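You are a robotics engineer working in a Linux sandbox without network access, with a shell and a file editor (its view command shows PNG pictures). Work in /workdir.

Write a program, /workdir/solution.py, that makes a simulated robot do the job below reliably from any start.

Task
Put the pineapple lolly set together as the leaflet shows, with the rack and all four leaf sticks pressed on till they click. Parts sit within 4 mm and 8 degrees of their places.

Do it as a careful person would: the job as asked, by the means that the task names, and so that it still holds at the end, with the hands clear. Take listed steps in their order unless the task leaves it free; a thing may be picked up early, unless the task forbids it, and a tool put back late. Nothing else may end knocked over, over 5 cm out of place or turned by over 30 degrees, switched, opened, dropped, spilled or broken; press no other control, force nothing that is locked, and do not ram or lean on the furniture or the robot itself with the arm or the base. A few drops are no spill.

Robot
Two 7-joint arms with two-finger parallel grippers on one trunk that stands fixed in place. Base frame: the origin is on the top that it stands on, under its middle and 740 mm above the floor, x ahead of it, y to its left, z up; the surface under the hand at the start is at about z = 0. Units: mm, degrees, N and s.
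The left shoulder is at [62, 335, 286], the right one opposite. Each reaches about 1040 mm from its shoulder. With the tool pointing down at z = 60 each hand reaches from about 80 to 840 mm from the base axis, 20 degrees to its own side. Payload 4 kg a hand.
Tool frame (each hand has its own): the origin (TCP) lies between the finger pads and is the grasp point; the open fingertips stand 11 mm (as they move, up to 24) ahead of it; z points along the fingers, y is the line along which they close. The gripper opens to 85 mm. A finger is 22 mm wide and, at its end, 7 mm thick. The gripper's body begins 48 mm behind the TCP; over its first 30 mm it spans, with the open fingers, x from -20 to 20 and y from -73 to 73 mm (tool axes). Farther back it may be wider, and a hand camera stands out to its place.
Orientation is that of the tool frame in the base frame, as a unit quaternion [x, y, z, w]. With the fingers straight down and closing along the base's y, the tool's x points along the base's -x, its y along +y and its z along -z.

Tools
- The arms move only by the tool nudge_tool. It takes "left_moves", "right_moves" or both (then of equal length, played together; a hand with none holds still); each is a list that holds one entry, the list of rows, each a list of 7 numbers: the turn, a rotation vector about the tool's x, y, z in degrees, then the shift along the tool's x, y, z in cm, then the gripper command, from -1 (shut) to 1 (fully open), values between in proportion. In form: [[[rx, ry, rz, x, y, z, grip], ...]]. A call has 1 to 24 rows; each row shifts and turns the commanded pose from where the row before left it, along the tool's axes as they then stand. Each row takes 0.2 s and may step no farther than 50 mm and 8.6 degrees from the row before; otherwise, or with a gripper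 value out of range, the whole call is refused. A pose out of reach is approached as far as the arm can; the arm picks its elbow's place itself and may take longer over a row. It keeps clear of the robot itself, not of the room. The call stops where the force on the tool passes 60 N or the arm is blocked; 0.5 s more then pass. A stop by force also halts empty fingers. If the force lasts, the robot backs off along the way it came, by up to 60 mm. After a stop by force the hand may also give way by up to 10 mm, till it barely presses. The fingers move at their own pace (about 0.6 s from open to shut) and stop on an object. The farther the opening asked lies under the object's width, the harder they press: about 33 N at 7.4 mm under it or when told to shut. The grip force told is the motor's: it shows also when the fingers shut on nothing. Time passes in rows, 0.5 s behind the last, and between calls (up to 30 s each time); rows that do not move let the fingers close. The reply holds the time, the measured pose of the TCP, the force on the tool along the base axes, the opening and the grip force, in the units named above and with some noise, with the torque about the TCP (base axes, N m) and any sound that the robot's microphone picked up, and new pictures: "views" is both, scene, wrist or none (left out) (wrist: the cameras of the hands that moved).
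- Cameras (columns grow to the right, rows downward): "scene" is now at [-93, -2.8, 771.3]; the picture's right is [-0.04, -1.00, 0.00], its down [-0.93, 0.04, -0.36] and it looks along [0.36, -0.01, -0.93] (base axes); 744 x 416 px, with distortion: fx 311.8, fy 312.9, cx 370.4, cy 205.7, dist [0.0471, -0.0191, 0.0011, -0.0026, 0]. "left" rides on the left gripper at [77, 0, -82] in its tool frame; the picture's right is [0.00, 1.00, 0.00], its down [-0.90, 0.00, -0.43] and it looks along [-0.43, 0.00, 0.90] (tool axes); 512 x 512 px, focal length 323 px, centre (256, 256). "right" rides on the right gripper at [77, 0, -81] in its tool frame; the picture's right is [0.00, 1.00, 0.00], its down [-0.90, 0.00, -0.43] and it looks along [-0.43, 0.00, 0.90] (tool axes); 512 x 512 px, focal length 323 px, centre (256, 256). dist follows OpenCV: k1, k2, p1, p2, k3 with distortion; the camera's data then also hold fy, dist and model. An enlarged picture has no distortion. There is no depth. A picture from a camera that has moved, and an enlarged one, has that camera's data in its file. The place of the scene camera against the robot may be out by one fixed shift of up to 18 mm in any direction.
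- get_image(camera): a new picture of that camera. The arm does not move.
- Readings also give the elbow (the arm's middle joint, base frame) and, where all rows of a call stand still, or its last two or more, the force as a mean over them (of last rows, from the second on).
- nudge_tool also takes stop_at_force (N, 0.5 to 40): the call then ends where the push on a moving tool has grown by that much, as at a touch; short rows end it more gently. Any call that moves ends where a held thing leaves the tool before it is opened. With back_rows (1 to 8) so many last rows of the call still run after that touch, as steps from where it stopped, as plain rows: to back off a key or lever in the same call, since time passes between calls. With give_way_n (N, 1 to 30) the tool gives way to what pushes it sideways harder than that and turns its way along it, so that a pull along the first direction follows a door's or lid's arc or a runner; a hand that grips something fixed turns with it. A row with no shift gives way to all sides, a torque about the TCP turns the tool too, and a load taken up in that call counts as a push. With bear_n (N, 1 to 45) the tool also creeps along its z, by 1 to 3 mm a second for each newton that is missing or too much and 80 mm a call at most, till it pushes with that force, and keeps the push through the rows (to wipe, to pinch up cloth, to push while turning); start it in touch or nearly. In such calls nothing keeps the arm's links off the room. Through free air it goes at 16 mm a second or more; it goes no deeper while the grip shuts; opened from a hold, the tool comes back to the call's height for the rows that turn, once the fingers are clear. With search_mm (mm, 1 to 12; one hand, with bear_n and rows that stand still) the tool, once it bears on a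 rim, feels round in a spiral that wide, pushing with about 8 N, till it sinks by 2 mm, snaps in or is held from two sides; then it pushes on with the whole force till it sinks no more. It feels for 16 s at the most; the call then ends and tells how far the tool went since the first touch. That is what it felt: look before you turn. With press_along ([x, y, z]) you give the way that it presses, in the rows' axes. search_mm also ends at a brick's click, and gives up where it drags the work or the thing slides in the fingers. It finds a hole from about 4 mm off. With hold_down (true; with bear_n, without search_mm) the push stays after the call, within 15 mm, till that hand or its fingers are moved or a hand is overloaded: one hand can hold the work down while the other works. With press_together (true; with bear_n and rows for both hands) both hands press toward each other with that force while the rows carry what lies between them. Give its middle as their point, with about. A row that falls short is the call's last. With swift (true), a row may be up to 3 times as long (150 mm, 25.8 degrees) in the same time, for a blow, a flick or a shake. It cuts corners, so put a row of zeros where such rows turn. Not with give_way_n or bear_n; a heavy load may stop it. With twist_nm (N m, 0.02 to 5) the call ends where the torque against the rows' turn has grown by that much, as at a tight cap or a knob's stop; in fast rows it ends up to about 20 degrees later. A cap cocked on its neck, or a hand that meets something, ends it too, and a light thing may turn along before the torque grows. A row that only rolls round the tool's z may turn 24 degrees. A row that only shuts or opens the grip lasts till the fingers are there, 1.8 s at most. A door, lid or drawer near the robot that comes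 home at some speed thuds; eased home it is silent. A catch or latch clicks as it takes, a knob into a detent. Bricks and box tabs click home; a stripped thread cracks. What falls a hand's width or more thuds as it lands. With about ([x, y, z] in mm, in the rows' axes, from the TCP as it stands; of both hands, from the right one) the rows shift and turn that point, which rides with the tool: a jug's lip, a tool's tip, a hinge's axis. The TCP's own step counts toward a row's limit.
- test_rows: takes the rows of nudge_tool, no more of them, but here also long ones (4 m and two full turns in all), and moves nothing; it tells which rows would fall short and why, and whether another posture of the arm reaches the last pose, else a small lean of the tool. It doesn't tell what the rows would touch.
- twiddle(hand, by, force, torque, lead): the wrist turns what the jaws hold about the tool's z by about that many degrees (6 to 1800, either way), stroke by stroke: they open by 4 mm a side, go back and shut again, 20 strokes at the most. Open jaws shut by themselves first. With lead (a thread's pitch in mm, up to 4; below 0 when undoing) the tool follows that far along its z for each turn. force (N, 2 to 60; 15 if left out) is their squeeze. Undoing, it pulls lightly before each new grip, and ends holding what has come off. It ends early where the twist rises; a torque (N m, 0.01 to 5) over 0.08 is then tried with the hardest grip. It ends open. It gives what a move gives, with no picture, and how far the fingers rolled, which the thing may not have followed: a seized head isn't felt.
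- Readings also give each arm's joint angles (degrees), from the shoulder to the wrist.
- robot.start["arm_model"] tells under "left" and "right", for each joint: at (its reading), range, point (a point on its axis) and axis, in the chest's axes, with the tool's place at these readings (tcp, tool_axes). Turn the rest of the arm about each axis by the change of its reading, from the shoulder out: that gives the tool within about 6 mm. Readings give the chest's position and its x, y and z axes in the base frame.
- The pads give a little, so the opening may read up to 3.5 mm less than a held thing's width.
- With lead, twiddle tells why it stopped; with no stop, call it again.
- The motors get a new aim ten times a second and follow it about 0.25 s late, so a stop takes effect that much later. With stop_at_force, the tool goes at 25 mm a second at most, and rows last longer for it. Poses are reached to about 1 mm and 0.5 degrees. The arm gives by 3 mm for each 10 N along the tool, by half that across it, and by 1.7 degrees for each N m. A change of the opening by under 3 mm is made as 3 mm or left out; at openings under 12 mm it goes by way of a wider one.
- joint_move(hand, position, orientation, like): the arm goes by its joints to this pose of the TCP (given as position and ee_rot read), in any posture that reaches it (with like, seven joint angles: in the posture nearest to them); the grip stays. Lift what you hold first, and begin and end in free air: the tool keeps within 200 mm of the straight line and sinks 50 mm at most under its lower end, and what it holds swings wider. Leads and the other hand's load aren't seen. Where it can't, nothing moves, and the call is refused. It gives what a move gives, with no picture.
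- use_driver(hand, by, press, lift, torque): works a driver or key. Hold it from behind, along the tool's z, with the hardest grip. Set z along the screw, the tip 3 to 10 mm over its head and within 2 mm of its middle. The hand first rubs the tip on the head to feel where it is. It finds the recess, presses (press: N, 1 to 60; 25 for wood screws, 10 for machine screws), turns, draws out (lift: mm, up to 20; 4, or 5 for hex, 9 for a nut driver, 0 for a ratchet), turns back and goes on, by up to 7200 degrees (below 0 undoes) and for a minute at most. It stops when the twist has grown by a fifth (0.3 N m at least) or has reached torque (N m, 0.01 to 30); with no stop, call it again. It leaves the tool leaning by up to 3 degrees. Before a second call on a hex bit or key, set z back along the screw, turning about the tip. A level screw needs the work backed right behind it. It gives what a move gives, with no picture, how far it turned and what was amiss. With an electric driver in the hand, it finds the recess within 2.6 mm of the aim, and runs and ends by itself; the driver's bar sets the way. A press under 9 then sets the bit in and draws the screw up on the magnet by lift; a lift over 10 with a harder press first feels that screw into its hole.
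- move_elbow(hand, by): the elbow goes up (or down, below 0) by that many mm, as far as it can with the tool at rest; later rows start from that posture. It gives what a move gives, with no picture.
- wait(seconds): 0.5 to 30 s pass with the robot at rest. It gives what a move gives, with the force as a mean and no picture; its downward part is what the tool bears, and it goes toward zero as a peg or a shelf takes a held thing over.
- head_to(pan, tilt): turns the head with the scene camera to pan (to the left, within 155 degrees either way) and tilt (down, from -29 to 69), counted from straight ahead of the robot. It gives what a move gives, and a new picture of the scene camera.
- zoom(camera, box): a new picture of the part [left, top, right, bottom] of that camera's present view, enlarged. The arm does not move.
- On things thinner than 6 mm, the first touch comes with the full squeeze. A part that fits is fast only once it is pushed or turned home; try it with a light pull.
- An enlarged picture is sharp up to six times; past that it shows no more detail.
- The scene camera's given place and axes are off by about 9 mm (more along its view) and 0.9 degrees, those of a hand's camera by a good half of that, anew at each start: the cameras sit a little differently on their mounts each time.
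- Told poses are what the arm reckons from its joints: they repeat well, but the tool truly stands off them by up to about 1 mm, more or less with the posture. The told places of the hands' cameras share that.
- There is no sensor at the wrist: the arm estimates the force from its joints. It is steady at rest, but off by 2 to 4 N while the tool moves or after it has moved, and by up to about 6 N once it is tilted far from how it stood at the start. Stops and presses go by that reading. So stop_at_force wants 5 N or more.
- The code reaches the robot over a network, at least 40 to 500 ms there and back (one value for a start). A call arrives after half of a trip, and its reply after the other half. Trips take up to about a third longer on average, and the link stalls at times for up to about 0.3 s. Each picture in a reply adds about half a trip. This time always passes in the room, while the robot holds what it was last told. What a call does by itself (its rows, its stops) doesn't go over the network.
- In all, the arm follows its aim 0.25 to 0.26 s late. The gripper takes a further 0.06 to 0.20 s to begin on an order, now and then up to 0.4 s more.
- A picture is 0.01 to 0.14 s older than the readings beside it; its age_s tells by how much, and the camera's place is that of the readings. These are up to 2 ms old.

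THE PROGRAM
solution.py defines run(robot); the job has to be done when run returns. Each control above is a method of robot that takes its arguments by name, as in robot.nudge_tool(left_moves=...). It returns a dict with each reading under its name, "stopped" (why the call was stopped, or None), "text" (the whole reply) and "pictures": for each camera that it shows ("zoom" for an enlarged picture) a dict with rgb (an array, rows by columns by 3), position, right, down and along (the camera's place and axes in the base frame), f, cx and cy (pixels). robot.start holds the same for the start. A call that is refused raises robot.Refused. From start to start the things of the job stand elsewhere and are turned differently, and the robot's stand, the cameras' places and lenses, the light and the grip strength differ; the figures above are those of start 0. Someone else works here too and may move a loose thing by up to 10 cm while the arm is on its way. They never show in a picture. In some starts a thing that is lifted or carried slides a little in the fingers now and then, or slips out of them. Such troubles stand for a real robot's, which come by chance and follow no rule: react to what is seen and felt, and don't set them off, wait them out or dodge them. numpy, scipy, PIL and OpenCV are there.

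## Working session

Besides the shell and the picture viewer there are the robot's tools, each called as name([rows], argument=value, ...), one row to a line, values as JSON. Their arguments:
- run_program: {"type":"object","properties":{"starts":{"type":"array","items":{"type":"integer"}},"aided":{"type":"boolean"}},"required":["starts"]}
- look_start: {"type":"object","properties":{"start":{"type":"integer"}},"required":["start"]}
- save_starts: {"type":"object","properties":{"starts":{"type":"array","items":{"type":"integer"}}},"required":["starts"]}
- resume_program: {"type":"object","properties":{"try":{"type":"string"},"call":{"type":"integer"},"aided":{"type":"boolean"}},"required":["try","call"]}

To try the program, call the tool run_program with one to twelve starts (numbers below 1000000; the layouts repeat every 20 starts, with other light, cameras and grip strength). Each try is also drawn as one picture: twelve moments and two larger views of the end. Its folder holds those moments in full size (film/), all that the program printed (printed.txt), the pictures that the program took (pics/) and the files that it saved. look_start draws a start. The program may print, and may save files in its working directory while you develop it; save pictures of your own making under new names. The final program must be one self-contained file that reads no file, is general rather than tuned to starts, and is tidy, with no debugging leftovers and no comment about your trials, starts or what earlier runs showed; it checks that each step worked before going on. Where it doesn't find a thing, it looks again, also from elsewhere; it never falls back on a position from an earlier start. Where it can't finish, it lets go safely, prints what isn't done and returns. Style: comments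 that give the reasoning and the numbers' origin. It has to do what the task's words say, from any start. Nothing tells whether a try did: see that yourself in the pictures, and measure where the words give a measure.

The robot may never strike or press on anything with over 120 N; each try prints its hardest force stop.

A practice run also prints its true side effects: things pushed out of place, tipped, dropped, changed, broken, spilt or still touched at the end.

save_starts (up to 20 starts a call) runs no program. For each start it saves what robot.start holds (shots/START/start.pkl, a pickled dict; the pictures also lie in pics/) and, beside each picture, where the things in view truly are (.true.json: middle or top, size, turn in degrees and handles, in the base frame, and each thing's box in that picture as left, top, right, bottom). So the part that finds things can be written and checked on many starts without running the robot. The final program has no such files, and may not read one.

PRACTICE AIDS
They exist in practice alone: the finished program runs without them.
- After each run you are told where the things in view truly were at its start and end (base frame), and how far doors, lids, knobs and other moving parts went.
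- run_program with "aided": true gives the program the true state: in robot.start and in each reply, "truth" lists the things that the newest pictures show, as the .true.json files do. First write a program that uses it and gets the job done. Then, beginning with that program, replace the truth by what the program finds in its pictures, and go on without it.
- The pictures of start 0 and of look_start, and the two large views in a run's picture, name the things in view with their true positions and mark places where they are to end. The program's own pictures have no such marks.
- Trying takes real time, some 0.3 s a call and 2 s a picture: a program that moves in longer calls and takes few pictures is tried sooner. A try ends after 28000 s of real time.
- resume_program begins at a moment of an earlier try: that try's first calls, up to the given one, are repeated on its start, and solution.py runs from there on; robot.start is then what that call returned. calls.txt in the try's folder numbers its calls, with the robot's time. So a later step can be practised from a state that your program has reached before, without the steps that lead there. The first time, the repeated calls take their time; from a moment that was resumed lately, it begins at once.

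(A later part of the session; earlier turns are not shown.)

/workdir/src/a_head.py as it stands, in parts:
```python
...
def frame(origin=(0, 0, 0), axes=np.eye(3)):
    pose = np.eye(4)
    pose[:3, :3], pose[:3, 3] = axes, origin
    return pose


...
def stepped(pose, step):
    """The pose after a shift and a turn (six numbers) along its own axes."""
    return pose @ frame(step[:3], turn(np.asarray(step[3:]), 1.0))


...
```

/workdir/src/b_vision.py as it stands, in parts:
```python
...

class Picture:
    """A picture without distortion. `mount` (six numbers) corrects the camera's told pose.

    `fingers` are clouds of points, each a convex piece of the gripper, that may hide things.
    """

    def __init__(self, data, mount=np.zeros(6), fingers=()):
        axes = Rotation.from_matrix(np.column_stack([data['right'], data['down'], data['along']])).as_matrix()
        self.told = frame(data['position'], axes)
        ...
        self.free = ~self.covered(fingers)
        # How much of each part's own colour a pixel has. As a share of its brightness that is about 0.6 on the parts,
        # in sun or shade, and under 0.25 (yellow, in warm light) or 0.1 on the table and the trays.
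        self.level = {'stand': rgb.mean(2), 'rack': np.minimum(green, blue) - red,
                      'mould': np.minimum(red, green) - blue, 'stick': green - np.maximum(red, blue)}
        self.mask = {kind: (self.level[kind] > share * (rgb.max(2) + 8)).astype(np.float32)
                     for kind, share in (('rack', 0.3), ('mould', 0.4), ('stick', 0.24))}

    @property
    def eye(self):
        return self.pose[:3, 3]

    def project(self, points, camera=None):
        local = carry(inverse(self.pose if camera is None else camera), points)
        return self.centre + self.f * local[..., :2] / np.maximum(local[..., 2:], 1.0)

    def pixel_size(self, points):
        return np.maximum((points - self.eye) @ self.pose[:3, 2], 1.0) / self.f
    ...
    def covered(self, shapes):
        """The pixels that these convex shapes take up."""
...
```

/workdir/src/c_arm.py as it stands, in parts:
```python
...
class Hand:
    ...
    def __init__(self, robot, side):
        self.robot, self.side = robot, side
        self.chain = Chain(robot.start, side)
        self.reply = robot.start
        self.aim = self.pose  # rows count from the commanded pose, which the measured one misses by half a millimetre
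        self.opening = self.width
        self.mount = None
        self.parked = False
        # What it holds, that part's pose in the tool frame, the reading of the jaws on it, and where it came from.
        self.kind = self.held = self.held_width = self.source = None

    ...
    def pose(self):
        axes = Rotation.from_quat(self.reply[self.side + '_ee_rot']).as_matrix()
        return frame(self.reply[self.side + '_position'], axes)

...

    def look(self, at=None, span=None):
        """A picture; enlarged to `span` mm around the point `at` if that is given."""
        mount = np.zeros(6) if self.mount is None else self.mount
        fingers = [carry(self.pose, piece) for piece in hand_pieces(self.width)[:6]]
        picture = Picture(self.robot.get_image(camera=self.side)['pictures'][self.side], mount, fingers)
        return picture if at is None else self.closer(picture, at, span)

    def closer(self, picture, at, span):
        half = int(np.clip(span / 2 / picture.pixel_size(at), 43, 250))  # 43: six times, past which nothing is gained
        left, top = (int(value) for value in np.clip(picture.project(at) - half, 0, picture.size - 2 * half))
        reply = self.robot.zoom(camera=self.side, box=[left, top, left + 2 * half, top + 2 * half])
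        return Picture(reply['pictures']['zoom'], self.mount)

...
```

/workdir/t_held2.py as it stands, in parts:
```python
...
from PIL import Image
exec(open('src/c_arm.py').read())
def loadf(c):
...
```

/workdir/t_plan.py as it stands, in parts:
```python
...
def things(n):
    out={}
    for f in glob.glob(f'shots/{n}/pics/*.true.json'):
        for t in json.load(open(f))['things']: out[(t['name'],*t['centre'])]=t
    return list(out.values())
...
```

```bash
cd /workdir && sed -n 125,185p src/b_vision.py; cat t_wb.py; cat t_cast.py; cat src/z_dev.py; cat build.py; cat lg.sh; cat summ.py
```

```text
    """
    if kind == 'stand':
        pieces = [ring(STAND_RADIUS, 160)]
    elif kind == 'rack':
        pieces = [sharp_arc(eye, RACK_RADIUS, 160)]
        pieces += [sharp_arc(eye, HOLE_RADIUS, 64, centre=hole, hole=True) for hole in HOLES]
    elif kind == 'mould':
        pieces = [silhouette(eye, MOULD_BODY) if whole else sharp_arc(eye, RIM_RADIUS, 90)]
        if eye[2] > 0.25 * np.linalg.norm(eye):
            pieces.append(ring(BORE_RADIUS, 90, hole=True))
    else:
        pieces = [silhouette(eye, CAP_BODY, beside=(CROWN_BODY, STEM_BODY))]
        if whole:
            pieces.append(silhouette(eye, STEM_BODY, 0.8, beside=(CAP_BODY,)))
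    return [np.vstack(column) for column in zip(*pieces)]


def find_edges(picture, kind, pose, reach, whole):
    """For each outline point, the nearest steep fall of the part's colour within `reach` mm across the outline.

    Returns the points that have one (part's frame), those pixels, the directions across, and the count in view.
    """
    local, tangents, outward = outline(kind, carry(inverse(pose), picture.eye), whole)
    in_view = picture.reveals(carry(pose, local))
    local, tangents, outward = local[in_view], tangents[in_view], outward[in_view]
    if len(local) < 10:
        return local[:0], np.zeros((0, 2)), np.zeros((0, 2)), len(local)
    points = carry(pose, local)
    pixels = picture.project(points)
    across = unit(picture.project(carry(pose, local + 0.1 * tangents)) - pixels)[:, ::-1] * [1, -1]
    across *= np.sign(((picture.project(carry(pose, local + 0.1 * outward)) - pixels) * across).sum(1))[:, None]
    span = max(reach / np.median(picture.pixel_size(points)), 2.0)
    offsets = np.arange(-span - 3, span + 3.1, 0.5)
    profile = sample(picture.level[kind], pixels[:, None] + offsets[None, :, None] * across[:, None])
    fall = np.nan_to_num(-2 * gaussian_filter1d(profile, 1.8, axis=1, order=1, mode='nearest'))
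    peaks = np.zeros_like(fall)
    peaks[:, 1:-1] = fall[:, 1:-1] * (fall[:, 1:-1] >= fall[:, 2:]) * (fall[:, 1:-1] > fall[:, :-2])
    peaks *= np.clip(1 - 0.6 * (offsets / span) ** 2, 0, 1) * (abs(offsets) <= span)
    rows, best = np.arange(len(local)), peaks.argmax(1).clip(1, len(offsets) - 2)
    before, peak, after = fall[rows, best - 1], fall[rows, best], fall[rows, best + 1]
    found = offsets[best] + 0.25 * (before - after) / np.minimum(before - 2 * peak + after, -1e-6)
    good = (peaks[rows, best] > 0) & (peak > 2.5)  # grey levels a pixel; grain alone stays under that
    if kind != 'stand':
        good &= sample(picture.mask[kind], (pixels + (found - 2)[:, None] * across)[None])[0] > 0.5
    return local[good], (pixels + found[:, None] * across)[good], across[good], len(local)


def misfit(picture, pose, edges, camera=None):
    """How far the outline lies from the edges found, in pixels."""
    local, pixels, across = edges[:3]
    return ((picture.project(carry(pose, local), camera) - pixels) * across).sum(1)


def fit(pictures, kind, guess, slack, reaches=(5, 3, 1.5, 1), whole=False):
    """The pose near `guess` whose outline matches the pictures, and the share of the outline that they bear out.

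    `slack` tells how far the guess may be out, along and about the part's own axes. Edges far from the outline get no
    weight, so fingers and other parts may hide some of it.
    """
    step, support = np.zeros(6), 0.0
    for reach in reaches:
import glob,cv2,numpy as np,os
np.set_printoptions(precision=2,suppress=True,linewidth=220)
def grey(im):
    b=cv2.blur(im,(5,5)); ok=(b.min(2)>10)&(b.max(2)<245)
    c=np.median(b[ok]/b[ok].mean(1,keepdims=True),axis=0); return c
def shares(im):
    r,g,b=cv2.split(im); m=im.max(2)+8
    return {'rack':(np.minimum(g,b)-r)/m,'mould':(np.minimum(r,g)-b)/m,'stick':(g-np.maximum(r,b))/m}
bins=np.arange(0,0.91,0.05); H={}
drift=[]
for d in sorted(glob.glob('runs/03[34]*')+glob.glob('runs/028*')):
    for cam in('left','right','zoom'):
        fs=[f for f in sorted(glob.glob(f'{d}/pics/*_{cam}.png')) if not os.path.basename(f).startswith('000')]
        if cam=='zoom': fs=fs[:1]
        ims=[cv2.imread(f)[:,:,::-1].astype(np.float32) for f in fs[::2]]
        c=grey(ims[0])
        if cam!='zoom':
            C=np.array([grey(i) for i in ims]); drift.append((*(np.log(C[:,[0,2]]/C[:,1:2])-np.log(c[[0,2]]/c[1])).mean(0),*np.log(C[:,[0,2]]/C[:,1:2]).std(0), np.std([np.median(i) for i in ims])))
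        for im in ims:
            for mode,x in(('raw',im),('bal',im/c.astype(np.float32))):
                for k,s in shares(x[::2,::2]).items():
                    key=('head' if cam=='zoom' else 'wrist',k,mode); H[key]=H.get(key,0)+np.histogram(s,bins)[0]/s.size/len(ims)
print('drift',np.percentile(drift,[0,50,100],axis=0))
print('bins ',' '.join(f'{b:5.2f}' for b in bins[:-1]))
for k in sorted(H): print(*k,'\n     ',' '.join(f'{v:5.0f}' for v in H[k]*(1e4 if k[0]=='head' else 1e3)/(36 if k[0]=='head' else 7.2)))
"""statistics of the start pictures: cast, exposure, grain, sharpness"""
import glob,cv2,numpy as np,pickle,os,re
def stats(f):
    im=cv2.imread(f)[:,:,::-1].astype(np.float32)
    b=cv2.blur(im,(5,5))
    ok=(b.min(2)>8)&(b.max(2)<245)
    rg,bg=np.log((b[...,0]+1)/(b[...,1]+1)),np.log((b[...,2]+1)/(b[...,1]+1))
    g=im.mean(2)
    hp=g-cv2.GaussianBlur(g,(0,0),1.2)
    gx=np.hypot(cv2.Sobel(g,cv2.CV_32F,1,0),cv2.Sobel(g,cv2.CV_32F,0,1)); gb=cv2.GaussianBlur(g,(0,0),2); gy=np.hypot(cv2.Sobel(gb,cv2.CV_32F,1,0),cv2.Sobel(gb,cv2.CV_32F,0,1))
    e=gy>np.percentile(gy,98)
    return np.median(rg[ok]),np.median(bg[ok]),np.median(g),(im.max(2)>=253).mean(),1.48*np.median(abs(hp)),np.percentile(gx[e]/gy[e],80)
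files={}
for d in glob.glob('shots/*'): files[int(d.split('/')[1])]=d+'/pics/000_%s.png'
for d in glob.glob('runs/*'):
    if d[5:8] in('021','024','028','033','034'): files.setdefault(int(d.split('start')[1]),d+'/pics/000_%s.png')
S={(s,c):stats(f%c) for s,f in files.items() for c in('scene','left','right') if os.path.exists(f%c)}
pickle.dump((files,S),open('tmp/cast.pkl','wb'))
np.set_printoptions(precision=2,suppress=True,linewidth=200)
print(len(files),'cols: log r/g, log b/g, median, clipped, grain, sharp')
for c in('scene','left','right'):
    A=np.array([v for k,v in S.items() if k[1]==c]); print(c); print(np.percentile(A,[0,2,10,50,90,98,100],axis=0))
for i,n in enumerate('rg bg med clip grain sharp'.split()):
    o=sorted(S,key=lambda k:S[k][i]); print(n,'low',[f'{s}{c[0]}:{S[s,c][i]:.2f}' for s,c in o[:6]],'high',[f'{s}{c[0]}:{S[s,c][i]:.2f}' for s,c in o[-8:]])


# ---- development only
import time as _time
np.set_printoptions(precision=2, suppress=True, linewidth=250)
MODEL9={'left': {'at': [24.97, 38.03, -16.43, 45.22, 10.17, 97.68, 143.38], 'range': [[-175.0, 175.0], [-126.0, 126.0], [-175.0, 175.0], [2.0, 145.0], [-175.0, 175.0], [-117.0, 117.0], [-175.0, 175.0]], 'point': [[60.0, 330.0, -128.3], [62.3, 334.9, 0.0], [182.5, 285.9, 165.8], [296.1, 226.3, 332.6], [457.9, 98.1, 361.9], [542.0, 35.3, 376.2], [542.2, 35.0, 208.8]], 'axis': [[0.0, 0.0, -1.0], [0.4221, 0.9066, 0.0], [0.5585, -0.26, 0.7877], [0.6068, 0.7755, -0.1743], [0.7948, -0.5915, 0.1353], [0.597, 0.8023, 0.0007], [0.0018, -0.0005, -1.0]], 'slides': [False, False, False, False, False, False, False], 'tcp': [542.4, 35.0, 66.7], 'tool_axes': [[-1.0, 0.0005, -0.0018], [0.0005, 1.0, -0.0005], [0.0018, -0.0005, -1.0]]}, 'right': {'at': [-52.78, 45.38, -93.97, 102.79, 45.6, 83.83, 130.8], 'range':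 [[-175.0, 175.0], [-126.0, 126.0], [-175.0, 175.0], [2.0, 145.0], [-175.0, 175.0], [-117.0, 117.0], [-175.0, 175.0]], 'point': [[60.0, -330.0, -128.3], [55.7, -333.3, 0.0], [141.2, -456.4, 147.8], [228.7, -572.3, 300.1], [361.3, -412.3, 282.2], [430.1, -332.6, 270.8], [430.0, -332.5, 103.4]], 'axis': [[0.0, 0.0, 1.0], [0.7963, 0.6049, 0.0], [-0.4305, 0.5668, -0.7024], [-0.479, 0.5161, 0.7101], [-0.6507, -0.7517, 0.1075], [-0.7561, 0.6544, -0.0003], [-0.0003, 0.0002, 1.0]], 'slides': [False, False, False, False, False, False, False], 'tcp': [430.1, -332.5, -38.7], 'tool_axes': [[-1.0, 0.0013, -0.0003], [0.0013, 1.0, -0.0002], [0.0003, -0.0002, -1.0]]}}
_S = {'truth': None, 'n': 0}
def _fmt(a):
    if isinstance(a, np.ndarray) and a.shape == (4, 4): return f"<{a[:3,3]} y{yaw_of(a):.1f} t{tilt_of(a):.1f}>"
    if isinstance(a, (float, np.floating)): return f"{a:.2f}"
    if isinstance(a, dict): return ' '.join(f"{k}:{_fmt(v)}" for k, v in a.items())
    if isinstance(a, (list, tuple)): return '[' + ' '.join(_fmt(v) for v in a) + ']'
    return str(a)
def note(*a):
    extra = ''
    poses = [p for p in a if isinstance(p, np.ndarray) and p.shape == (4, 4)]
    if _S['truth'] and poses and a[0] in ('held', 'standing', 'peg', 'seat', 'mount', 'lying'):
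        name = {'rack': 'lolly rack', 'mould': 'lolly mould', 'stick': 'leaf stick'}.get(a[1] if isinstance(a[1], str) else '', 'lolly rack' if a[0] == 'mount' else 'lolly stand')
        c = [t for t in _S['truth'] if t['name'] == name]
        if c:
            mid = carry(poses[-1], {'lolly rack': 7, 'lolly mould': -36, 'leaf stick': -10.5, 'lolly stand': 26.5}[name] * Z)
            t = min(c, key=lambda t: np.linalg.norm(mid - t['centre']))
            extra = f"ERR {(mid - t['centre']).round(1)} true yaw {wrapped(t['yaw'], 90)} tilt {t['tilt']}"
    print(f"#{_S['n']}", *[_fmt(x) for x in a], extra, file=_LOG, flush=True)
    if a[0] in ('trouble', 'done'): print(f"#{_S['n']}", *[_fmt(x) for x in a])
_LOG = open('moves.txt', 'w')
def note_reply(hand):
    r = hand.reply; s = hand.side
    extra = [t[:90] for t in r['text'].split('\n') if not t.startswith(('left_', 'right_', 'clock', 'chest', 'head', 'left joints', 'right joints', 'stops so'))]
    print(f"  .{_S['n']} {s[0]} t{r['clock']} {r[s+'_position']} y{yaw_of(hand.pose):.0f} q{np.round(r[s+'_joint angles']).astype(int).tolist()} e{np.round(r[s+'_elbow']).astype(int).tolist()} F{r[s+'_force']} w{r[s+'_width']}", *extra, file=_LOG, flush=True)
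class _Spy:
    def __init__(s, robot): s._r = robot; s.start = dict(robot.start); s.start.setdefault('arm_model', MODEL9); s.Refused = robot.Refused
    def __getattr__(s, name):
        def call(**kw):
            _S['n'] += 1
            r = getattr(s._r, name)(**kw)
            if r.get('truth') and r.get('pictures'): _S['truth'] = r['truth']
            r.pop('truth', None)
            return r
        return call
_run = run
def run(robot):
    t = _time.time()
    try:
        _run(_Spy(robot))
        tr = robot.get_image(camera='scene').get('truth')
        if tr:
            st = [t for t in tr if t['name'] == 'lolly rack'][0]; H = carry(upright(st['centre'], 0, st['yaw']), HOLES)
            print('#9999 END', [(t['name'][-5:], round(float(np.linalg.norm(H[:, :2] - t['centre'][:2], axis=1).min()), 1), t['centre'][2], t['tilt']) for t in tr if t['name'] in ('lolly mould', 'leaf stick')], file=_LOG, flush=True)
    except SystemExit: pass
    finally:
        log = f'real {_time.time() - t:.0f} s cpu {_time.process_time():.0f}'; print(log)
import sys,re
src=''.join(open(f'/workdir/src/{f}.py').read() for f in ('a_head','b_vision','c_arm','d_job'))
if 'final' in sys.argv:
    src=re.sub(r'^ *note(_reply)?\(.*\n','',src,flags=re.M)
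else:
    src+=open('/workdir/src/z_dev.py').read()
    for f in sys.argv[1:]: src+=open(f).read()
compile(src,'s','exec'); open('/workdir/solution.py','w').write(src)
#!/bin/bash
# lg.sh run from to [full]
f=$(ls -d runs/$1*)/moves.txt
python3 - "$f" "${2:-0}" "${3:-9999}" "$4" <<'P'
import sys,re
f,a,b,full=sys.argv[1],int(sys.argv[2]),int(sys.argv[3]),sys.argv[4]
for l in open(f):
    m=re.match(r' *[#.](\d+)',l)
    if m and a<=int(m.group(1))<=b:
        if full=='n' and l.startswith('  .'): continue
        if full!='q': l=re.sub(r' q\[[^]]*\] e\[[^]]*\]','',l)
        l=re.sub(r'stopped in row (\d+) \(\w+ hand\): the force on the tool changed.*',r'STOP \1',l)
        print(l.rstrip()[:230])
P
import sys,re,glob,numpy as np
for d in sorted(glob.glob(f'runs/{sys.argv[1]}*'),key=lambda s:int(s.split('start')[1])):
    out=[]; feels=0
    for l in open(d+'/moves.txt'):
        m=re.match(r'#(\d+) held (\w+) <\[([^]]*)\] y(\S+) t(\S+)>.*> (\S+)(.*)',l)
        if m:
            v=np.array(m.group(3).split(),float)
            if np.linalg.norm(v)>2.6 or float(m.group(5))>3.5 or abs(float(m.group(4)))>2: out.append(f"#{m.group(1)} {m.group(2)} d{v} y{m.group(4)} t{m.group(5)} s{m.group(6)}{m.group(7).replace('true ','')}")
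        if re.match(r'#\d+ (trouble|done|END)',l): out.append(l.strip()[:200])
        if 'first touch' in l: feels+=1
        elif 'stopped' in l and 'force on the tool changed' not in l or ('heard' in l and 'snap' not in l): out.append(re.sub(r' q\[.* w',' w',l.strip())[:200])
    print(d,'feels',feels); print('\n'.join('   '+o for o in out))
```

```bash
cd /workdir && ls runs/034_start660248/pics | head -40; python3 - <<'E'
import cv2,numpy as np,glob
def grey(im):
    b=cv2.blur(im,(5,5)); ok=(b.min(2)>10)&(b.max(2)<245)
    return np.median(b[ok]/b[ok].mean(1,keepdims=True),axis=0)
fs=sorted(glob.glob('runs/034_start660248/pics/*_right.png'))[1:4]
rows=[]
for f in fs:
    im=cv2.imread(f)[:,:,::-1].astype(np.float32); c=grey(im).astype(np.float32); print(f,c,(im>=250).mean((0,1)))
    bal=im/c
    b2=np.where(im>=250,bal.max(2,keepdims=True),bal)
    def sh(x):
        r,g,b=cv2.split(x); m=x.max(2)+8
        return np.dstack([(np.minimum(r,g)-b)/m,(g-np.maximum(r,b))/m,(np.minimum(g,b)-r)/m]).clip(0,1)*400
    rows.append(np.hstack([im,bal*0.8,sh(bal),sh(b2)]))
cv2.imwrite('tmp/wb.jpg',cv2.resize(np.vstack(rows).clip(0,255).astype(np.uint8)[:,:,::-1],None,fx=.7,fy=.7))
E
```

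```text
000_left.json
000_left.png
000_right.json
000_right.png
000_scene.json
000_scene.png
008_scene.json
008_scene.png
009_zoom.json
009_zoom.png
011_left.json
011_left.png
014_left.json
014_left.png
017_left.json
017_left.png
021_left.json
021_left.png
024_left.json
024_left.png
027_left.json
027_left.png
028_zoom.json
028_zoom.png
031_left.json
031_left.png
034_left.json
034_left.png
041_left.json
041_left.png
042_zoom.json
042_zoom.png
045_left.json
045_left.png
056_right.json
056_right.png
064_scene.json
064_scene.png
065_zoom.json
065_zoom.png
runs/034_start660248/pics/056_right.png [1.419914   0.9461293  0.63878757] [0.08943939 0.         0.        ]
runs/034_start660248/pics/068_right.png [1.4261725  0.9416058  0.63599014] [0.06227875 0.         0.        ]
runs/034_start660248/pics/081_right.png [1.4213746  0.94549495 0.63817394] [0.08126831 0.         0.        ]
```

View /workdir/tmp/wb.jpg

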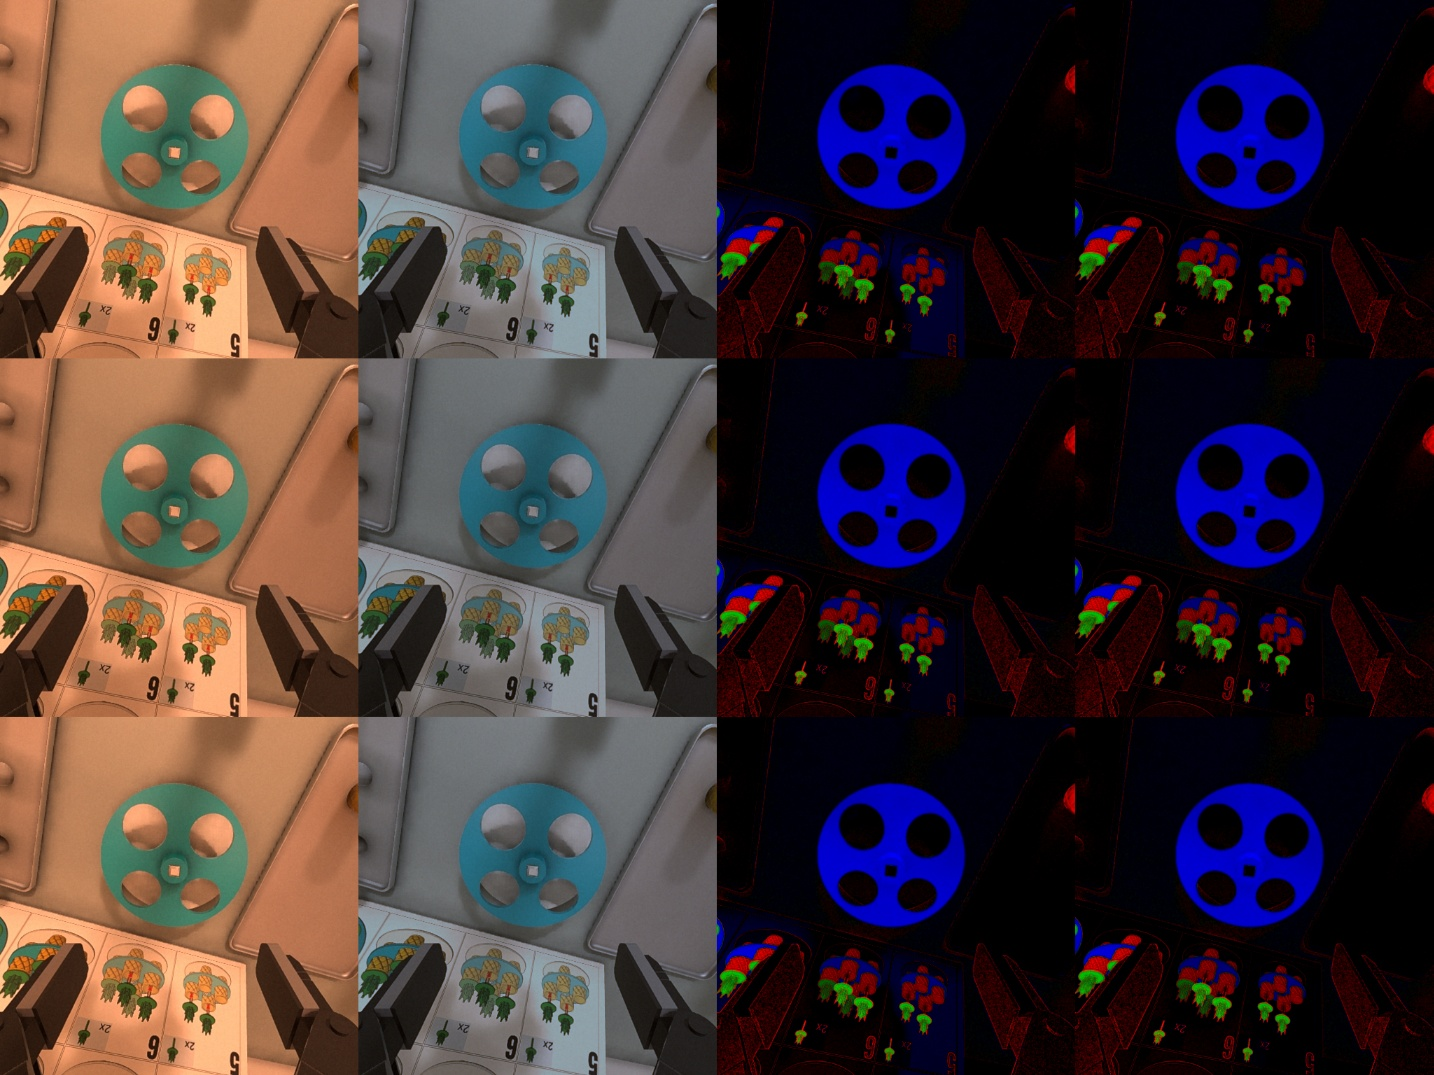

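```bash
cd /workdir && python3 - <<'E'
p='src/b_vision.py'; s=open(p).read()
old=s[s.index('class Picture:'):s.index('    @property\n    def eye')]
new='''def colour_cast(rgb):
    """The colour, at brightness 1, in which a camera shows grey: table, trays, walls and paper fill most of a view."""
    smooth = cv2.blur(rgb, (5, 5))[::4, ::4].reshape(-1, 3)
    usable = smooth[(smooth.min(1) > 10) & (smooth.max(1) < 245)]
    return np.median(usable / usable.mean(1, keepdims=True), axis=0) if len(usable) else np.ones(3, np.float32)


class Picture:
    """A picture without distortion. `mount` (six numbers) corrects the camera's told pose.

    `fingers` are clouds of points, each a convex piece of the gripper, that may hide things. The colour `cast` is
    taken from the picture itself unless it is known.
    """

    def __init__(self, data, mount=np.zeros(6), fingers=(), cast=None):
        axes = Rotation.from_matrix(np.column_stack([data['right'], data['down'], data['along']])).as_matrix()
        self.told = frame(data['position'], axes)
        self.pose = stepped(self.told, mount)
        self.f = data['f']
        self.centre = np.array([data['cx'], data['cy']]) - 0.5  # array indices count from the first pixel's middle
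        raw = data['rgb'].astype(np.float32)
        self.size = np.array(raw.shape[1::-1])
        self.free = ~self.covered(fingers)
        self.cast = colour_cast(raw) if cast is None else cast
        brightest = (raw / self.cast).max(2)
        # An overexposed channel counts as the brightest, or white would come out in the cast's opposite colour.
        red, green, blue = cv2.split(np.where(raw >= 250, brightest[..., None], raw / self.cast))
        # How much of each part's own colour a pixel has. As a share of its brightness that is 0.3 to 0.7 on the parts,
        # in sun or shade and most on the moulds, and under 0.15 on the table and the trays.
        self.level = {'stand': raw.mean(2), 'rack': np.minimum(green, blue) - red,
                      'mould': np.minimum(red, green) - blue, 'stick': green - np.maximum(red, blue)}
        self.mask = {kind: (self.level[kind] > share * (brightest + 8)).astype(np.float32)
                     for kind, share in (('rack', 0.26), ('mould', 0.34), ('stick', 0.23))}

'''
s=s.replace(old,new); open(p,'w').write(s)
p='src/c_arm.py'; s=open(p).read()
s=s.replace("""        self.mount = None
        self.parked""","""        self.mount = self.cast = None
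        self.parked""")
s=s.replace("""        picture = Picture(self.robot.get_image(camera=self.side)['pictures'][self.side], mount, fingers)
        return picture if at is None else self.closer(picture, at, span)
""","""        picture = Picture(self.robot.get_image(camera=self.side)['pictures'][self.side], mount, fingers, self.cast)
        self.cast = picture.cast  # the first view is from high up and with an empty hand, and the cast stays
        return picture if at is None else self.closer(picture, at, span)
""")
s=s.replace("return Picture(reply['pictures']['zoom'], self.mount)","return Picture(reply['pictures']['zoom'], self.mount, cast=self.cast)")
open(p,'w').write(s)
E
grep -n "\.look(" src/*.py; python3 build.py
```

```text
src/d_job.py:202:            pictures = [hand.look() for offset in (25, 90, 155) if self.go_to_see(hand, point, 225, 3, offset=offset)]
src/d_job.py:212:            if hand and (places := self.places_in(hand.look(), kind, 25.0, 8)):
src/d_job.py:224:            picture = hand.look()
src/d_job.py:391:            earlier, part = part, see(hand.look(), part)
src/d_job.py:452:        seen, support = fit([taker.look()], kind, part, (3, 3, 2, 2, 2, 0.01), whole=True)
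src/d_job.py:503:            part = standing(way[0].look(), part, reach=45)
src/d_job.py:579:        picture = hand.look()
src/d_job.py:585:            picture = hand.look()
src/d_job.py:668:            self.see_stand(hand, hand.look(), 120)
```

```bash
cd /workdir && python3 - <<'E'
p='src/c_arm.py'; s=open(p).read()
s=s.replace('''    def look(self, at=None, span=None):
        """A picture; enlarged to `span` mm around the point `at` if that is given."""
''','''    def look(self):
''')
s=s.replace("        return picture if at is None else self.closer(picture, at, span)\n","        return picture\n")
s=s.replace('''    def closer(self, picture, at, span):
''','''    def closer(self, picture, at, span):
        """An enlarged picture of `span` mm around the point `at`."""
''')
open(p,'w').write(s)
E
python3 build.py
```

```text
(no output)
```

run_program(starts=[660248,12,1114,1016,1122,1061,1083,1041,1135,1093,1073], aided=true)

```text
start 660248: the program ran to its end; ended at 378 s after 211 calls; force stops 0; side effects: none; picture: runs/042_start660248/film.png
truly, at the start (base frame, mm): lolly stand middle [305.0, -10.0, 35.0], turned -79.0 degrees; lolly mould middle [182.0, 252.0, 40.0], turned -90.0 degrees; lolly mould middle [181.0, 162.0, 40.0], turned -90.0 degrees; lolly mould middle [178.0, -216.0, 40.0], turned -93.0 degrees; lolly mould middle [174.0, -306.0, 40.0], turned -93.0 degrees; lolly rack middle [314.0, 207.0, 16.0], turned -75.0 degrees; leaf stick middle [359.0, -211.0, 56.0], turned -93.0 degrees; leaf stick middle [353.0, -330.0, 56.0], turned -93.0 degrees; leaf stick middle [281.0, -207.0, 56.0], turned -93.0 degrees; leaf stick middle [275.0, -326.0, 56.0], turned -93.0 degrees; leaflet middle [531.0, -65.0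, 133.0], turned -90.0 degrees; baking tray middle [266.0, -266.0, 29.0], turned -93.0 degrees; baking tray middle [272.0, 207.0, 6.0], turned -90.0 degrees
truly, at the end (base frame, mm): lolly stand middle [304.0, -10.0, 35.0], turned -79.0 degrees; lolly mould middle [331.0, 27.0, 45.0], turned -77.0 degrees; lolly mould middle [266.0, 16.0, 45.0], turned -92.0 degrees; lolly mould middle [342.0, -36.0, 45.0], turned -106.0 degrees; lolly mould middle [278.0, -49.0, 45.0], turned 37.0 degrees; lolly rack middle [304.0, -10.0, 56.0], turned -79.0 degrees; leaf stick middle [266.0, 16.0, 73.0], turned -56.0 degrees; leaf stick middle [278.0, -49.0, 73.0], turned -25.0 degrees; leaf stick middle [331.0, 27.0, 73.0], turned -39.0 degrees; leaf stick middle [342.0, -36.0, 73.0], turned -4.0 degrees; baking tray middle [266.0, -266.0, 29.0], turned -93.0 degrees; baking tray middle [272.0, 207.0, 6.0], turned -90.0 degrees; leaflet middle [531.0, -65.0, 133.0], turned -90.0 degrees
#210 done True [stick stick stick stick]
real 254 s cpu 5

start 12: the program ran to its end; ended at 406 s after 209 calls; force stops 0; side effects: none; picture: runs/042_start12/film.png
truly, at the start (base frame, mm): lolly stand middle [282.0, -18.0, 35.0], turned 111.0 degrees; lolly mould middle [183.0, 250.0, 40.0], turned -90.0 degrees; lolly mould middle [183.0, 160.0, 40.0], turned -90.0 degrees; lolly mould middle [183.0, -190.0, 40.0], turned -90.0 degrees; lolly mould middle [183.0, -280.0, 40.0], turned -90.0 degrees; lolly rack middle [315.0, 205.0, 16.0], turned -75.0 degrees; leaf stick middle [363.0, -175.0, 56.0], turned -90.0 degrees; leaf stick middle [363.0, -295.0, 56.0], turned -90.0 degrees; leaf stick middle [285.0, -175.0, 56.0], turned -90.0 degrees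; leaf stick middle [285.0, -295.0, 56.0], turned -90.0 degrees; leaflet middle [533.0, 65.0, 133.0], turned -87.0 degrees; baking tray middle [273.0, -235.0, 29.0], turned -90.0 degrees; baking tray middle [273.0, 205.0, 6.0], turned -90.0 degrees
truly, at the end (base frame, mm): lolly stand middle [283.0, -18.0, 35.0], turned 111.0 degrees; lolly mould middle [300.0, 24.0, 45.0], turned -63.0 degrees; lolly mould middle [240.0, 0.0, 45.0], turned -96.0 degrees; lolly mould middle [324.0, -36.0, 45.0], turned -91.0 degrees; lolly mould middle [263.0, -60.0, 45.0], turned -73.0 degrees; lolly rack middle [283.0, -18.0, 56.0], turned -69.0 degrees; leaf stick middle [300.0, 24.0, 73.0], turned -61.0 degrees; leaf stick middle [324.0, -36.0, 73.0], turned -47.0 degrees; leaf stick middle [240.0, 0.0, 73.0], turned -48.0 degrees; leaf stick middle [263.0, -60.0, 73.0], turned -1.0 degrees; baking tray middle [273.0, -235.0, 29.0], turned -90.0 degrees; baking tray middle [273.0, 205.0, 6.0], turned -90.0 degrees; leaflet middle [533.0, 65.0, 133.0], turned -87.0 degrees
#208 done True [stick stick stick stick]
real 264 s cpu 6

start 1114: the program ran to its end; ended at 346 s after 211 calls; force stops 0; side effects: none; picture: runs/042_start1114/film.png
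truly, at the start (base frame, mm): lolly stand middle [203.0, 37.0, 35.0], turned 12.0 degrees; lolly mould middle [175.0, 296.0, 40.0], turned -88.0 degrees; lolly mould middle [178.0, 206.0, 40.0], turned -88.0 degrees; lolly mould middle [183.0, -140.0, 40.0], turned -90.0 degrees; lolly mould middle [183.0, -230.0, 40.0], turned -90.0 degrees; lolly rack middle [309.0, 254.0, 16.0], turned -73.0 degrees; leaf stick middle [363.0, -125.0, 56.0], turned -90.0 degrees; leaf stick middle [363.0, -245.0, 56.0], turned -90.0 degrees; leaf stick middle [285.0, -125.0, 56.0], turned -90.0 degrees; leaf stick middle [285.0, -245.0, 56.0], turned -90.0 degrees; leaflet middle [538.0, 28.0, 133.0], turned -92.0 degrees; baking tray middle [267.0, 253.0, 6.0], turned -88.0 degrees; baking tray middle [273.0, -185.0, 29.0], turned -90.0 degrees
truly, at the end (base frame, mm): lolly stand middle [200.0, 37.0, 35.0], turned 11.0 degrees; lolly mould middle [225.0, 75.0, 45.0], turned -67.0 degrees; lolly mould middle [161.0, 63.0, 45.0], turned -107.0 degrees; lolly mould middle [238.0, 11.0, 45.0], turned -117.0 degrees; lolly mould middle [174.0, -1.0, 45.0], turned -74.0 degrees; lolly rack middle [200.0, 37.0, 56.0], turned -79.0 degrees; leaf stick middle [161.0, 63.0, 73.0], turned -109.0 degrees; leaf stick middle [174.0, -1.0, 73.0], turned -21.0 degrees; leaf stick middle [225.0, 75.0, 73.0], turned -56.0 degrees; leaf stick middle [238.0, 11.0, 73.0], turned -28.0 degrees; baking tray middle [273.0, -186.0, 29.0], turned -90.0 degrees; baking tray middle [267.0, 253.0, 6.0], turned -88.0 degrees; leaflet middle [538.0, 28.0, 133.0], turned -92.0 degrees
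#210 done True [stick stick stick stick]
real 246 s cpu 5

start 1016: the program ran to its end; ended at 340 s after 208 calls; force stops 0; side effects: none; picture: runs/042_start1016/film.png
truly, at the start (base frame, mm): lolly stand middle [267.0, -18.0, 35.0], turned -93.0 degrees; lolly mould middle [175.0, 239.0, 40.0], turned -90.0 degrees; lolly mould middle [175.0, 149.0, 40.0], turned -90.0 degrees; lolly mould middle [183.0, -190.0, 40.0], turned -90.0 degrees; lolly mould middle [183.0, -280.0, 40.0], turned -90.0 degrees; lolly rack middle [307.0, 194.0, 16.0], turned -75.0 degrees; leaf stick middle [363.0, -175.0, 56.0], turned -90.0 degrees; leaf stick middle [363.0, -295.0, 56.0], turned -90.0 degrees; leaf stick middle [285.0, -175.0, 56.0], turned -90.0 degrees; leaf stick middle [285.0, -295.0, 56.0], turned -90.0 degrees; leaflet middle [528.0, -27.0, 133.0], turned -90.0 degrees; baking tray middle [273.0, -235.0, 29.0], turned -90.0 degrees; baking tray middle [265.0, 194.0, 6.0], turned -90.0 degrees
truly, at the end (base frame, mm): lolly stand middle [267.0, -18.0, 35.0], turned -93.0 degrees; lolly mould middle [237.0, 15.0, 45.0], turned -115.0 degrees; lolly mould middle [300.0, 13.0, 45.0], turned -70.0 degrees; lolly mould middle [233.0, -48.0, 45.0], turned -66.0 degrees; lolly mould middle [299.0, -53.0, 45.0], turned -94.0 degrees; lolly rack middle [267.0, -18.0, 56.0], turned -93.0 degrees; leaf stick middle [300.0, 13.0, 73.0], turned -64.0 degrees; leaf stick middle [299.0, -53.0, 73.0], turned -47.0 degrees; leaf stick middle [237.0, 15.0, 73.0], turned -48.0 degrees; leaf stick middle [233.0, -48.0, 73.0], turned 2.0 degrees; baking tray middle [274.0, -233.0, 29.0], turned -90.0 degrees; baking tray middle [265.0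, 194.0, 6.0], turned -90.0 degrees; leaflet middle [528.0, -27.0, 133.0], turned -90.0 degrees
#207 done True [stick stick stick stick]
real 236 s cpu 5

start 1122: the program ran to its end; ended at 371 s after 229 calls; force stops 0; side effects: none; picture: runs/042_start1122/film.png
truly, at the start (base frame, mm): lolly stand middle [255.0, 34.0, 35.0], turned -20.0 degrees; lolly mould middle [233.0, 300.0, 40.0], turned -90.0 degrees; lolly mould middle [233.0, 210.0, 40.0], turned -90.0 degrees; lolly mould middle [224.0, -159.0, 40.0], turned -87.0 degrees; lolly mould middle [228.0, -249.0, 40.0], turned -87.0 degrees; lolly rack middle [365.0, 255.0, 16.0], turned -75.0 degrees; leaf stick middle [404.0, -136.0, 56.0], turned -87.0 degrees; leaf stick middle [409.0, -256.0, 56.0], turned -87.0 degrees; leaf stick middle [326.0, -139.0, 56.0], turned -87.0 degrees; leaf stick middle [331.0, -259.0, 56.0], turned -87.0 degrees; leaflet middle [579.0, 27.0, 133.0], turned -88.0 degrees; baking tray middle [323.0, 255.0, 6.0], turned -90.0 degrees; baking tray middle [316.0, -200.0, 29.0], turned -87.0 degrees
truly, at the end (base frame, mm): lolly stand middle [252.0, 36.0, 35.0], turned -19.0 degrees; lolly mould middle [232.0, 77.0, 45.0], turned -135.0 degrees; lolly mould middle [293.0, 56.0, 45.0], turned -105.0 degrees; lolly mould middle [211.0, 17.0, 45.0], turned -68.0 degrees; lolly mould middle [271.0, -5.0, 45.0], turned -135.0 degrees; lolly rack middle [252.0, 36.0, 56.0], turned -109.0 degrees; leaf stick middle [232.0, 77.0, 73.0], turned -50.0 degrees; leaf stick middle [211.0, 17.0, 73.0], turned -19.0 degrees; leaf stick middle [293.0, 56.0, 73.0], turned -65.0 degrees; leaf stick middle [271.0, -5.0, 73.0], turned -32.0 degrees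; baking tray middle [317.0, -200.0, 29.0], turned -88.0 degrees; baking tray middle [323.0, 255.0, 6.0], turned -90.0 degrees
#115 trouble the mould is no longer where it was seen
#228 done True [stick stick stick stick]
real 251 s cpu 5

start 1061: the program ran to its end; ended at 343 s after 207 calls; force stops 0; side effects: none; picture: runs/042_start1061/film.png
truly, at the start (base frame, mm): lolly stand middle [288.0, -19.0, 35.0], turned -177.0 degrees; lolly mould middle [173.0, 255.0, 40.0], turned -88.0 degrees; lolly mould middle [177.0, 165.0, 40.0], turned -88.0 degrees; lolly mould middle [180.0, -180.0, 40.0], turned -89.0 degrees; lolly mould middle [182.0, -270.0, 40.0], turned -89.0 degrees; lolly rack middle [307.0, 215.0, 16.0], turned -73.0 degrees; leaf stick middle [360.0, -162.0, 56.0], turned -89.0 degrees; leaf stick middle [362.0, -282.0, 56.0], turned -89.0 degrees; leaf stick middle [282.0, -164.0, 56.0], turned -89.0 degrees; leaf stick middle [284.0, -283.0, 56.0], turned -89.0 degrees; leaflet middle [543.0, 4.0, 133.0], turned -91.0 degrees; baking tray middle [271.0, -224.0, 29.0], turned -89.0 degrees; baking tray middle [265.0, 213.0, 6.0], turned -88.0 degrees
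truly, at the end (base frame, mm): lolly stand middle [288.0, -19.0, 35.0], turned -178.0 degrees; lolly mould middle [319.0, 15.0, 45.0], turned -75.0 degrees; lolly mould middle [254.0, 12.0, 45.0], turned -91.0 degrees; lolly mould middle [322.0, -50.0, 45.0], turned -110.0 degrees; lolly mould middle [257.0, -54.0, 45.0], turned -36.0 degrees; lolly rack middle [288.0, -19.0, 56.0], turned -88.0 degrees; leaf stick middle [319.0, 15.0, 73.0], turned -65.0 degrees; leaf stick middle [322.0, -50.0, 73.0], turned -51.0 degrees; leaf stick middle [254.0, 12.0, 73.0], turned -52.0 degrees; leaf stick middle [257.0, -54.0, 73.0], turned -3.0 degrees; baking tray middle [273.0, -222.0, 29.0], turned -89.0 degrees; baking tray middle [265.0, 213.0, 6.0], turned -88.0 degrees
#206 done True [stick stick stick stick]
real 239 s cpu 5

start 1083: the program ran to its end; ended at 420 s after 228 calls; force stops 0; side effects: none; picture: runs/042_start1083/film.png
truly, at the start (base frame, mm): lolly stand middle [255.0, 165.0, 35.0], turned -90.0 degrees; lolly mould middle [178.0, 418.0, 40.0], turned -90.0 degrees; lolly mould middle [178.0, 328.0, 40.0], turned -90.0 degrees; lolly mould middle [183.0, -40.0, 40.0], turned -90.0 degrees; lolly mould middle [183.0, -130.0, 40.0], turned -90.0 degrees; lolly rack middle [310.0, 373.0, 16.0], turned -75.0 degrees; leaf stick middle [363.0, -25.0, 56.0], turned -90.0 degrees; leaf stick middle [363.0, -145.0, 56.0], turned -90.0 degrees; leaf stick middle [285.0, -25.0, 56.0], turned -90.0 degrees; leaf stick middle [285.0, -145.0, 56.0], turned -90.0 degrees; leaflet middle [529.0, 135.0, 133.0], turned -91.0 degrees; baking tray middle [273.0, -85.0, 29.0], turned -90.0 degrees; baking tray middle [268.0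, 373.0, 6.0], turned -90.0 degrees
truly, at the end (base frame, mm): lolly stand middle [254.0, 166.0, 35.0], turned -90.0 degrees; lolly mould middle [285.0, 132.0, 45.0], turned 178.0 degrees; lolly mould middle [220.0, 199.0, 45.0], turned -112.0 degrees; lolly mould middle [286.0, 199.0, 45.0], turned -89.0 degrees; lolly mould middle [222.0, 132.0, 45.0], turned -63.0 degrees; lolly rack middle [254.0, 166.0, 56.0], turned -90.0 degrees; leaf stick middle [220.0, 199.0, 73.0], turned -62.0 degrees; leaf stick middle [222.0, 132.0, 73.0], turned -51.0 degrees; leaf stick middle [286.0, 199.0, 73.0], turned -78.0 degrees; leaf stick middle [285.0, 132.0, 73.0], turned -52.0 degrees; baking tray middle [268.0, 373.0, 6.0], turned -90.0 degrees; baking tray middle [273.0, -85.0, 29.0], turned -90.0 degrees
#227 done True [stick stick stick stick]
real 277 s cpu 5

start 1041: the program ran to its end; ended at 389 s after 207 calls; force stops 0; side effects: none; picture: runs/042_start1041/film.png
truly, at the start (base frame, mm): lolly stand middle [288.0, -19.0, 35.0], turned -177.0 degrees; lolly mould middle [173.0, 255.0, 40.0], turned -88.0 degrees; lolly mould middle [177.0, 165.0, 40.0], turned -88.0 degrees; lolly mould middle [180.0, -180.0, 40.0], turned -89.0 degrees; lolly mould middle [182.0, -270.0, 40.0], turned -89.0 degrees; lolly rack middle [307.0, 215.0, 16.0], turned -73.0 degrees; leaf stick middle [360.0, -162.0, 56.0], turned -89.0 degrees; leaf stick middle [362.0, -282.0, 56.0], turned -89.0 degrees; leaf stick middle [282.0, -164.0, 56.0], turned -89.0 degrees; leaf stick middle [284.0, -283.0, 56.0], turned -89.0 degrees; leaflet middle [543.0, 4.0, 133.0], turned -91.0 degrees; baking tray middle [271.0, -224.0, 29.0], turned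 -89.0 degrees; baking tray middle [265.0, 213.0, 6.0], turned -88.0 degrees
truly, at the end (base frame, mm): lolly stand middle [288.0, -20.0, 35.0], turned -177.0 degrees; lolly mould middle [319.0, 14.0, 45.0], turned -75.0 degrees; lolly mould middle [255.0, 11.0, 45.0], turned -92.0 degrees; lolly mould middle [322.0, -50.0, 45.0], turned -108.0 degrees; lolly mould middle [257.0, -53.0, 45.0], turned -36.0 degrees; lolly rack middle [288.0, -20.0, 56.0], turned -87.0 degrees; leaf stick middle [319.0, 14.0, 73.0], turned -67.0 degrees; leaf stick middle [322.0, -50.0, 73.0], turned -52.0 degrees; leaf stick middle [255.0, 11.0, 73.0], turned -52.0 degrees; leaf stick middle [257.0, -53.0, 73.0], turned -3.0 degrees; baking tray middle [271.0, -223.0, 29.0], turned -89.0 degrees; baking tray middle [265.0, 213.0, 6.0], turned -88.0 degrees
#206 done True [stick stick stick stick]
real 269 s cpu 5

start 1135: the program ran to its end; ended at 354 s after 207 calls; force stops 0; side effects: none; picture: runs/042_start1135/film.png
truly, at the start (base frame, mm): lolly stand middle [282.0, -21.0, 35.0], turned -71.0 degrees; lolly mould middle [183.0, 250.0, 40.0], turned -90.0 degrees; lolly mould middle [183.0, 160.0, 40.0], turned -90.0 degrees; lolly mould middle [179.0, -206.0, 40.0], turned -88.0 degrees; lolly mould middle [181.0, -296.0, 40.0], turned -88.0 degrees; lolly rack middle [315.0, 205.0, 16.0], turned -75.0 degrees; leaf stick middle [358.0, -186.0, 56.0], turned -88.0 degrees; leaf stick middle [362.0, -306.0, 56.0], turned -88.0 degrees; leaf stick middle [280.0, -188.0, 56.0], turned -88.0 degrees; leaf stick middle [284.0, -308.0, 56.0], turned -88.0 degrees; leaflet middle [534.0, -5.0, 133.0], turned -90.0 degrees; baking tray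 middle [273.0, 205.0, 6.0], turned -90.0 degrees; baking tray middle [270.0, -249.0, 29.0], turned -88.0 degrees
truly, at the end (base frame, mm): lolly stand middle [282.0, -22.0, 35.0], turned -71.0 degrees; lolly mould middle [301.0, 19.0, 45.0], turned -64.0 degrees; lolly mould middle [240.0, -1.0, 45.0], turned -99.0 degrees; lolly mould middle [322.0, -42.0, 45.0], turned -86.0 degrees; lolly mould middle [261.0, -63.0, 45.0], turned -53.0 degrees; lolly rack middle [282.0, -22.0, 56.0], turned -71.0 degrees; leaf stick middle [301.0, 20.0, 73.0], turned -60.0 degrees; leaf stick middle [322.0, -42.0, 73.0], turned -45.0 degrees; leaf stick middle [240.0, -1.0, 73.0], turned -30.0 degrees; leaf stick middle [261.0, -63.0, 73.0], turned 3.0 degrees; baking tray middle [270.0, -249.0, 29.0], turned -89.0 degrees; baking tray middle [273.0, 205.0, 6.0], turned -90.0 degrees
#206 done True [stick stick stick stick]
real 241 s cpu 5

start 1093: the program ran to its end; ended at 392 s after 230 calls; force stops 0; side effects: none; picture: runs/042_start1093/film.png
truly, at the start (base frame, mm): lolly stand middle [301.0, -42.0, 35.0], turned -102.0 degrees; lolly mould middle [181.0, 238.0, 40.0], turned -89.0 degrees; lolly mould middle [182.0, 148.0, 40.0], turned -89.0 degrees; lolly mould middle [177.0, -217.0, 40.0], turned -91.0 degrees; lolly mould middle [175.0, -307.0, 40.0], turned -91.0 degrees; lolly rack middle [314.0, 194.0, 16.0], turned -74.0 degrees; leaf stick middle [357.0, -205.0, 56.0], turned -91.0 degrees; leaf stick middle [355.0, -325.0, 56.0], turned -91.0 degrees; leaf stick middle [279.0, -204.0, 56.0], turned -91.0 degrees; leaf stick middle [277.0, -323.0, 56.0], turned -91.0 degrees; leaflet middle [523.0, -15.0, 133.0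], turned -90.0 degrees; baking tray middle [266.0, -263.0, 29.0], turned -91.0 degrees
truly, at the end (base frame, mm): lolly stand middle [301.0, -41.0, 35.0], turned -102.0 degrees; lolly mould middle [276.0, -3.0, 45.0], turned -108.0 degrees; lolly mould middle [340.0, -16.0, 45.0], turned -89.0 degrees; lolly mould middle [263.0, -66.0, 45.0], turned -84.0 degrees; lolly mould middle [327.0, -80.0, 45.0], turned -104.0 degrees; lolly rack middle [301.0, -41.0, 56.0], turned -102.0 degrees; leaf stick middle [340.0, -16.0, 73.0], turned -66.0 degrees; leaf stick middle [327.0, -80.0, 73.0], turned -33.0 degrees; leaf stick middle [276.0, -3.0, 73.0], turned -34.0 degrees; leaf stick middle [263.0, -66.0, 73.0], turned 5.0 degrees; baking tray middle [265.0, -264.0, 29.0], turned -91.0 degrees; baking tray middle [272.0, 194.0, 6.0], turned -89.0 degrees
#78 trouble the mould is no longer where it was seen
#229 done True [stick stick stick stick]
real 274 s cpu 6

start 1073: the program ran to its end; ended at 344 s after 210 calls; force stops 0; side effects: none; picture: runs/042_start1073/film.png
truly, at the start (base frame, mm): lolly stand middle [301.0, -42.0, 35.0], turned -102.0 degrees; lolly mould middle [181.0, 238.0, 40.0], turned -89.0 degrees; lolly mould middle [182.0, 148.0, 40.0], turned -89.0 degrees; lolly mould middle [177.0, -217.0, 40.0], turned -91.0 degrees; lolly mould middle [175.0, -307.0, 40.0], turned -91.0 degrees; lolly rack middle [314.0, 194.0, 16.0], turned -74.0 degrees; leaf stick middle [357.0, -205.0, 56.0], turned -91.0 degrees; leaf stick middle [355.0, -325.0, 56.0], turned -91.0 degrees; leaf stick middle [279.0, -204.0, 56.0], turned -91.0 degrees; leaf stick middle [277.0, -323.0, 56.0], turned -91.0 degrees; leaflet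 middle [523.0, -15.0, 133.0], turned -90.0 degrees; baking tray middle [266.0, -263.0, 29.0], turned -91.0 degrees; baking tray middle [272.0, 194.0, 6.0], turned -89.0 degrees
truly, at the end (base frame, mm): lolly stand middle [300.0, -41.0, 35.0], turned -102.0 degrees; lolly mould middle [274.0, -2.0, 45.0], turned -113.0 degrees; lolly mould middle [338.0, -15.0, 45.0], turned -84.0 degrees; lolly mould middle [262.0, -66.0, 45.0], turned -82.0 degrees; lolly mould middle [325.0, -79.0, 45.0], turned -105.0 degrees; lolly rack middle [300.0, -41.0, 56.0], turned -102.0 degrees; leaf stick middle [338.0, -15.0, 73.0], turned -66.0 degrees; leaf stick middle [325.0, -79.0, 73.0], turned -34.0 degrees; leaf stick middle [274.0, -2.0, 73.0], turned -34.0 degrees; leaf stick middle [262.0, -66.0, 73.0], turned 5.0 degrees; baking tray middle [266.0, -263.0, 29.0], turned -91.0 degrees; baking tray middle [272.0, 194.0, 6.0], turned -89.0 degrees
#209 done True [stick stick stick stick]
real 247 s cpu 5
```

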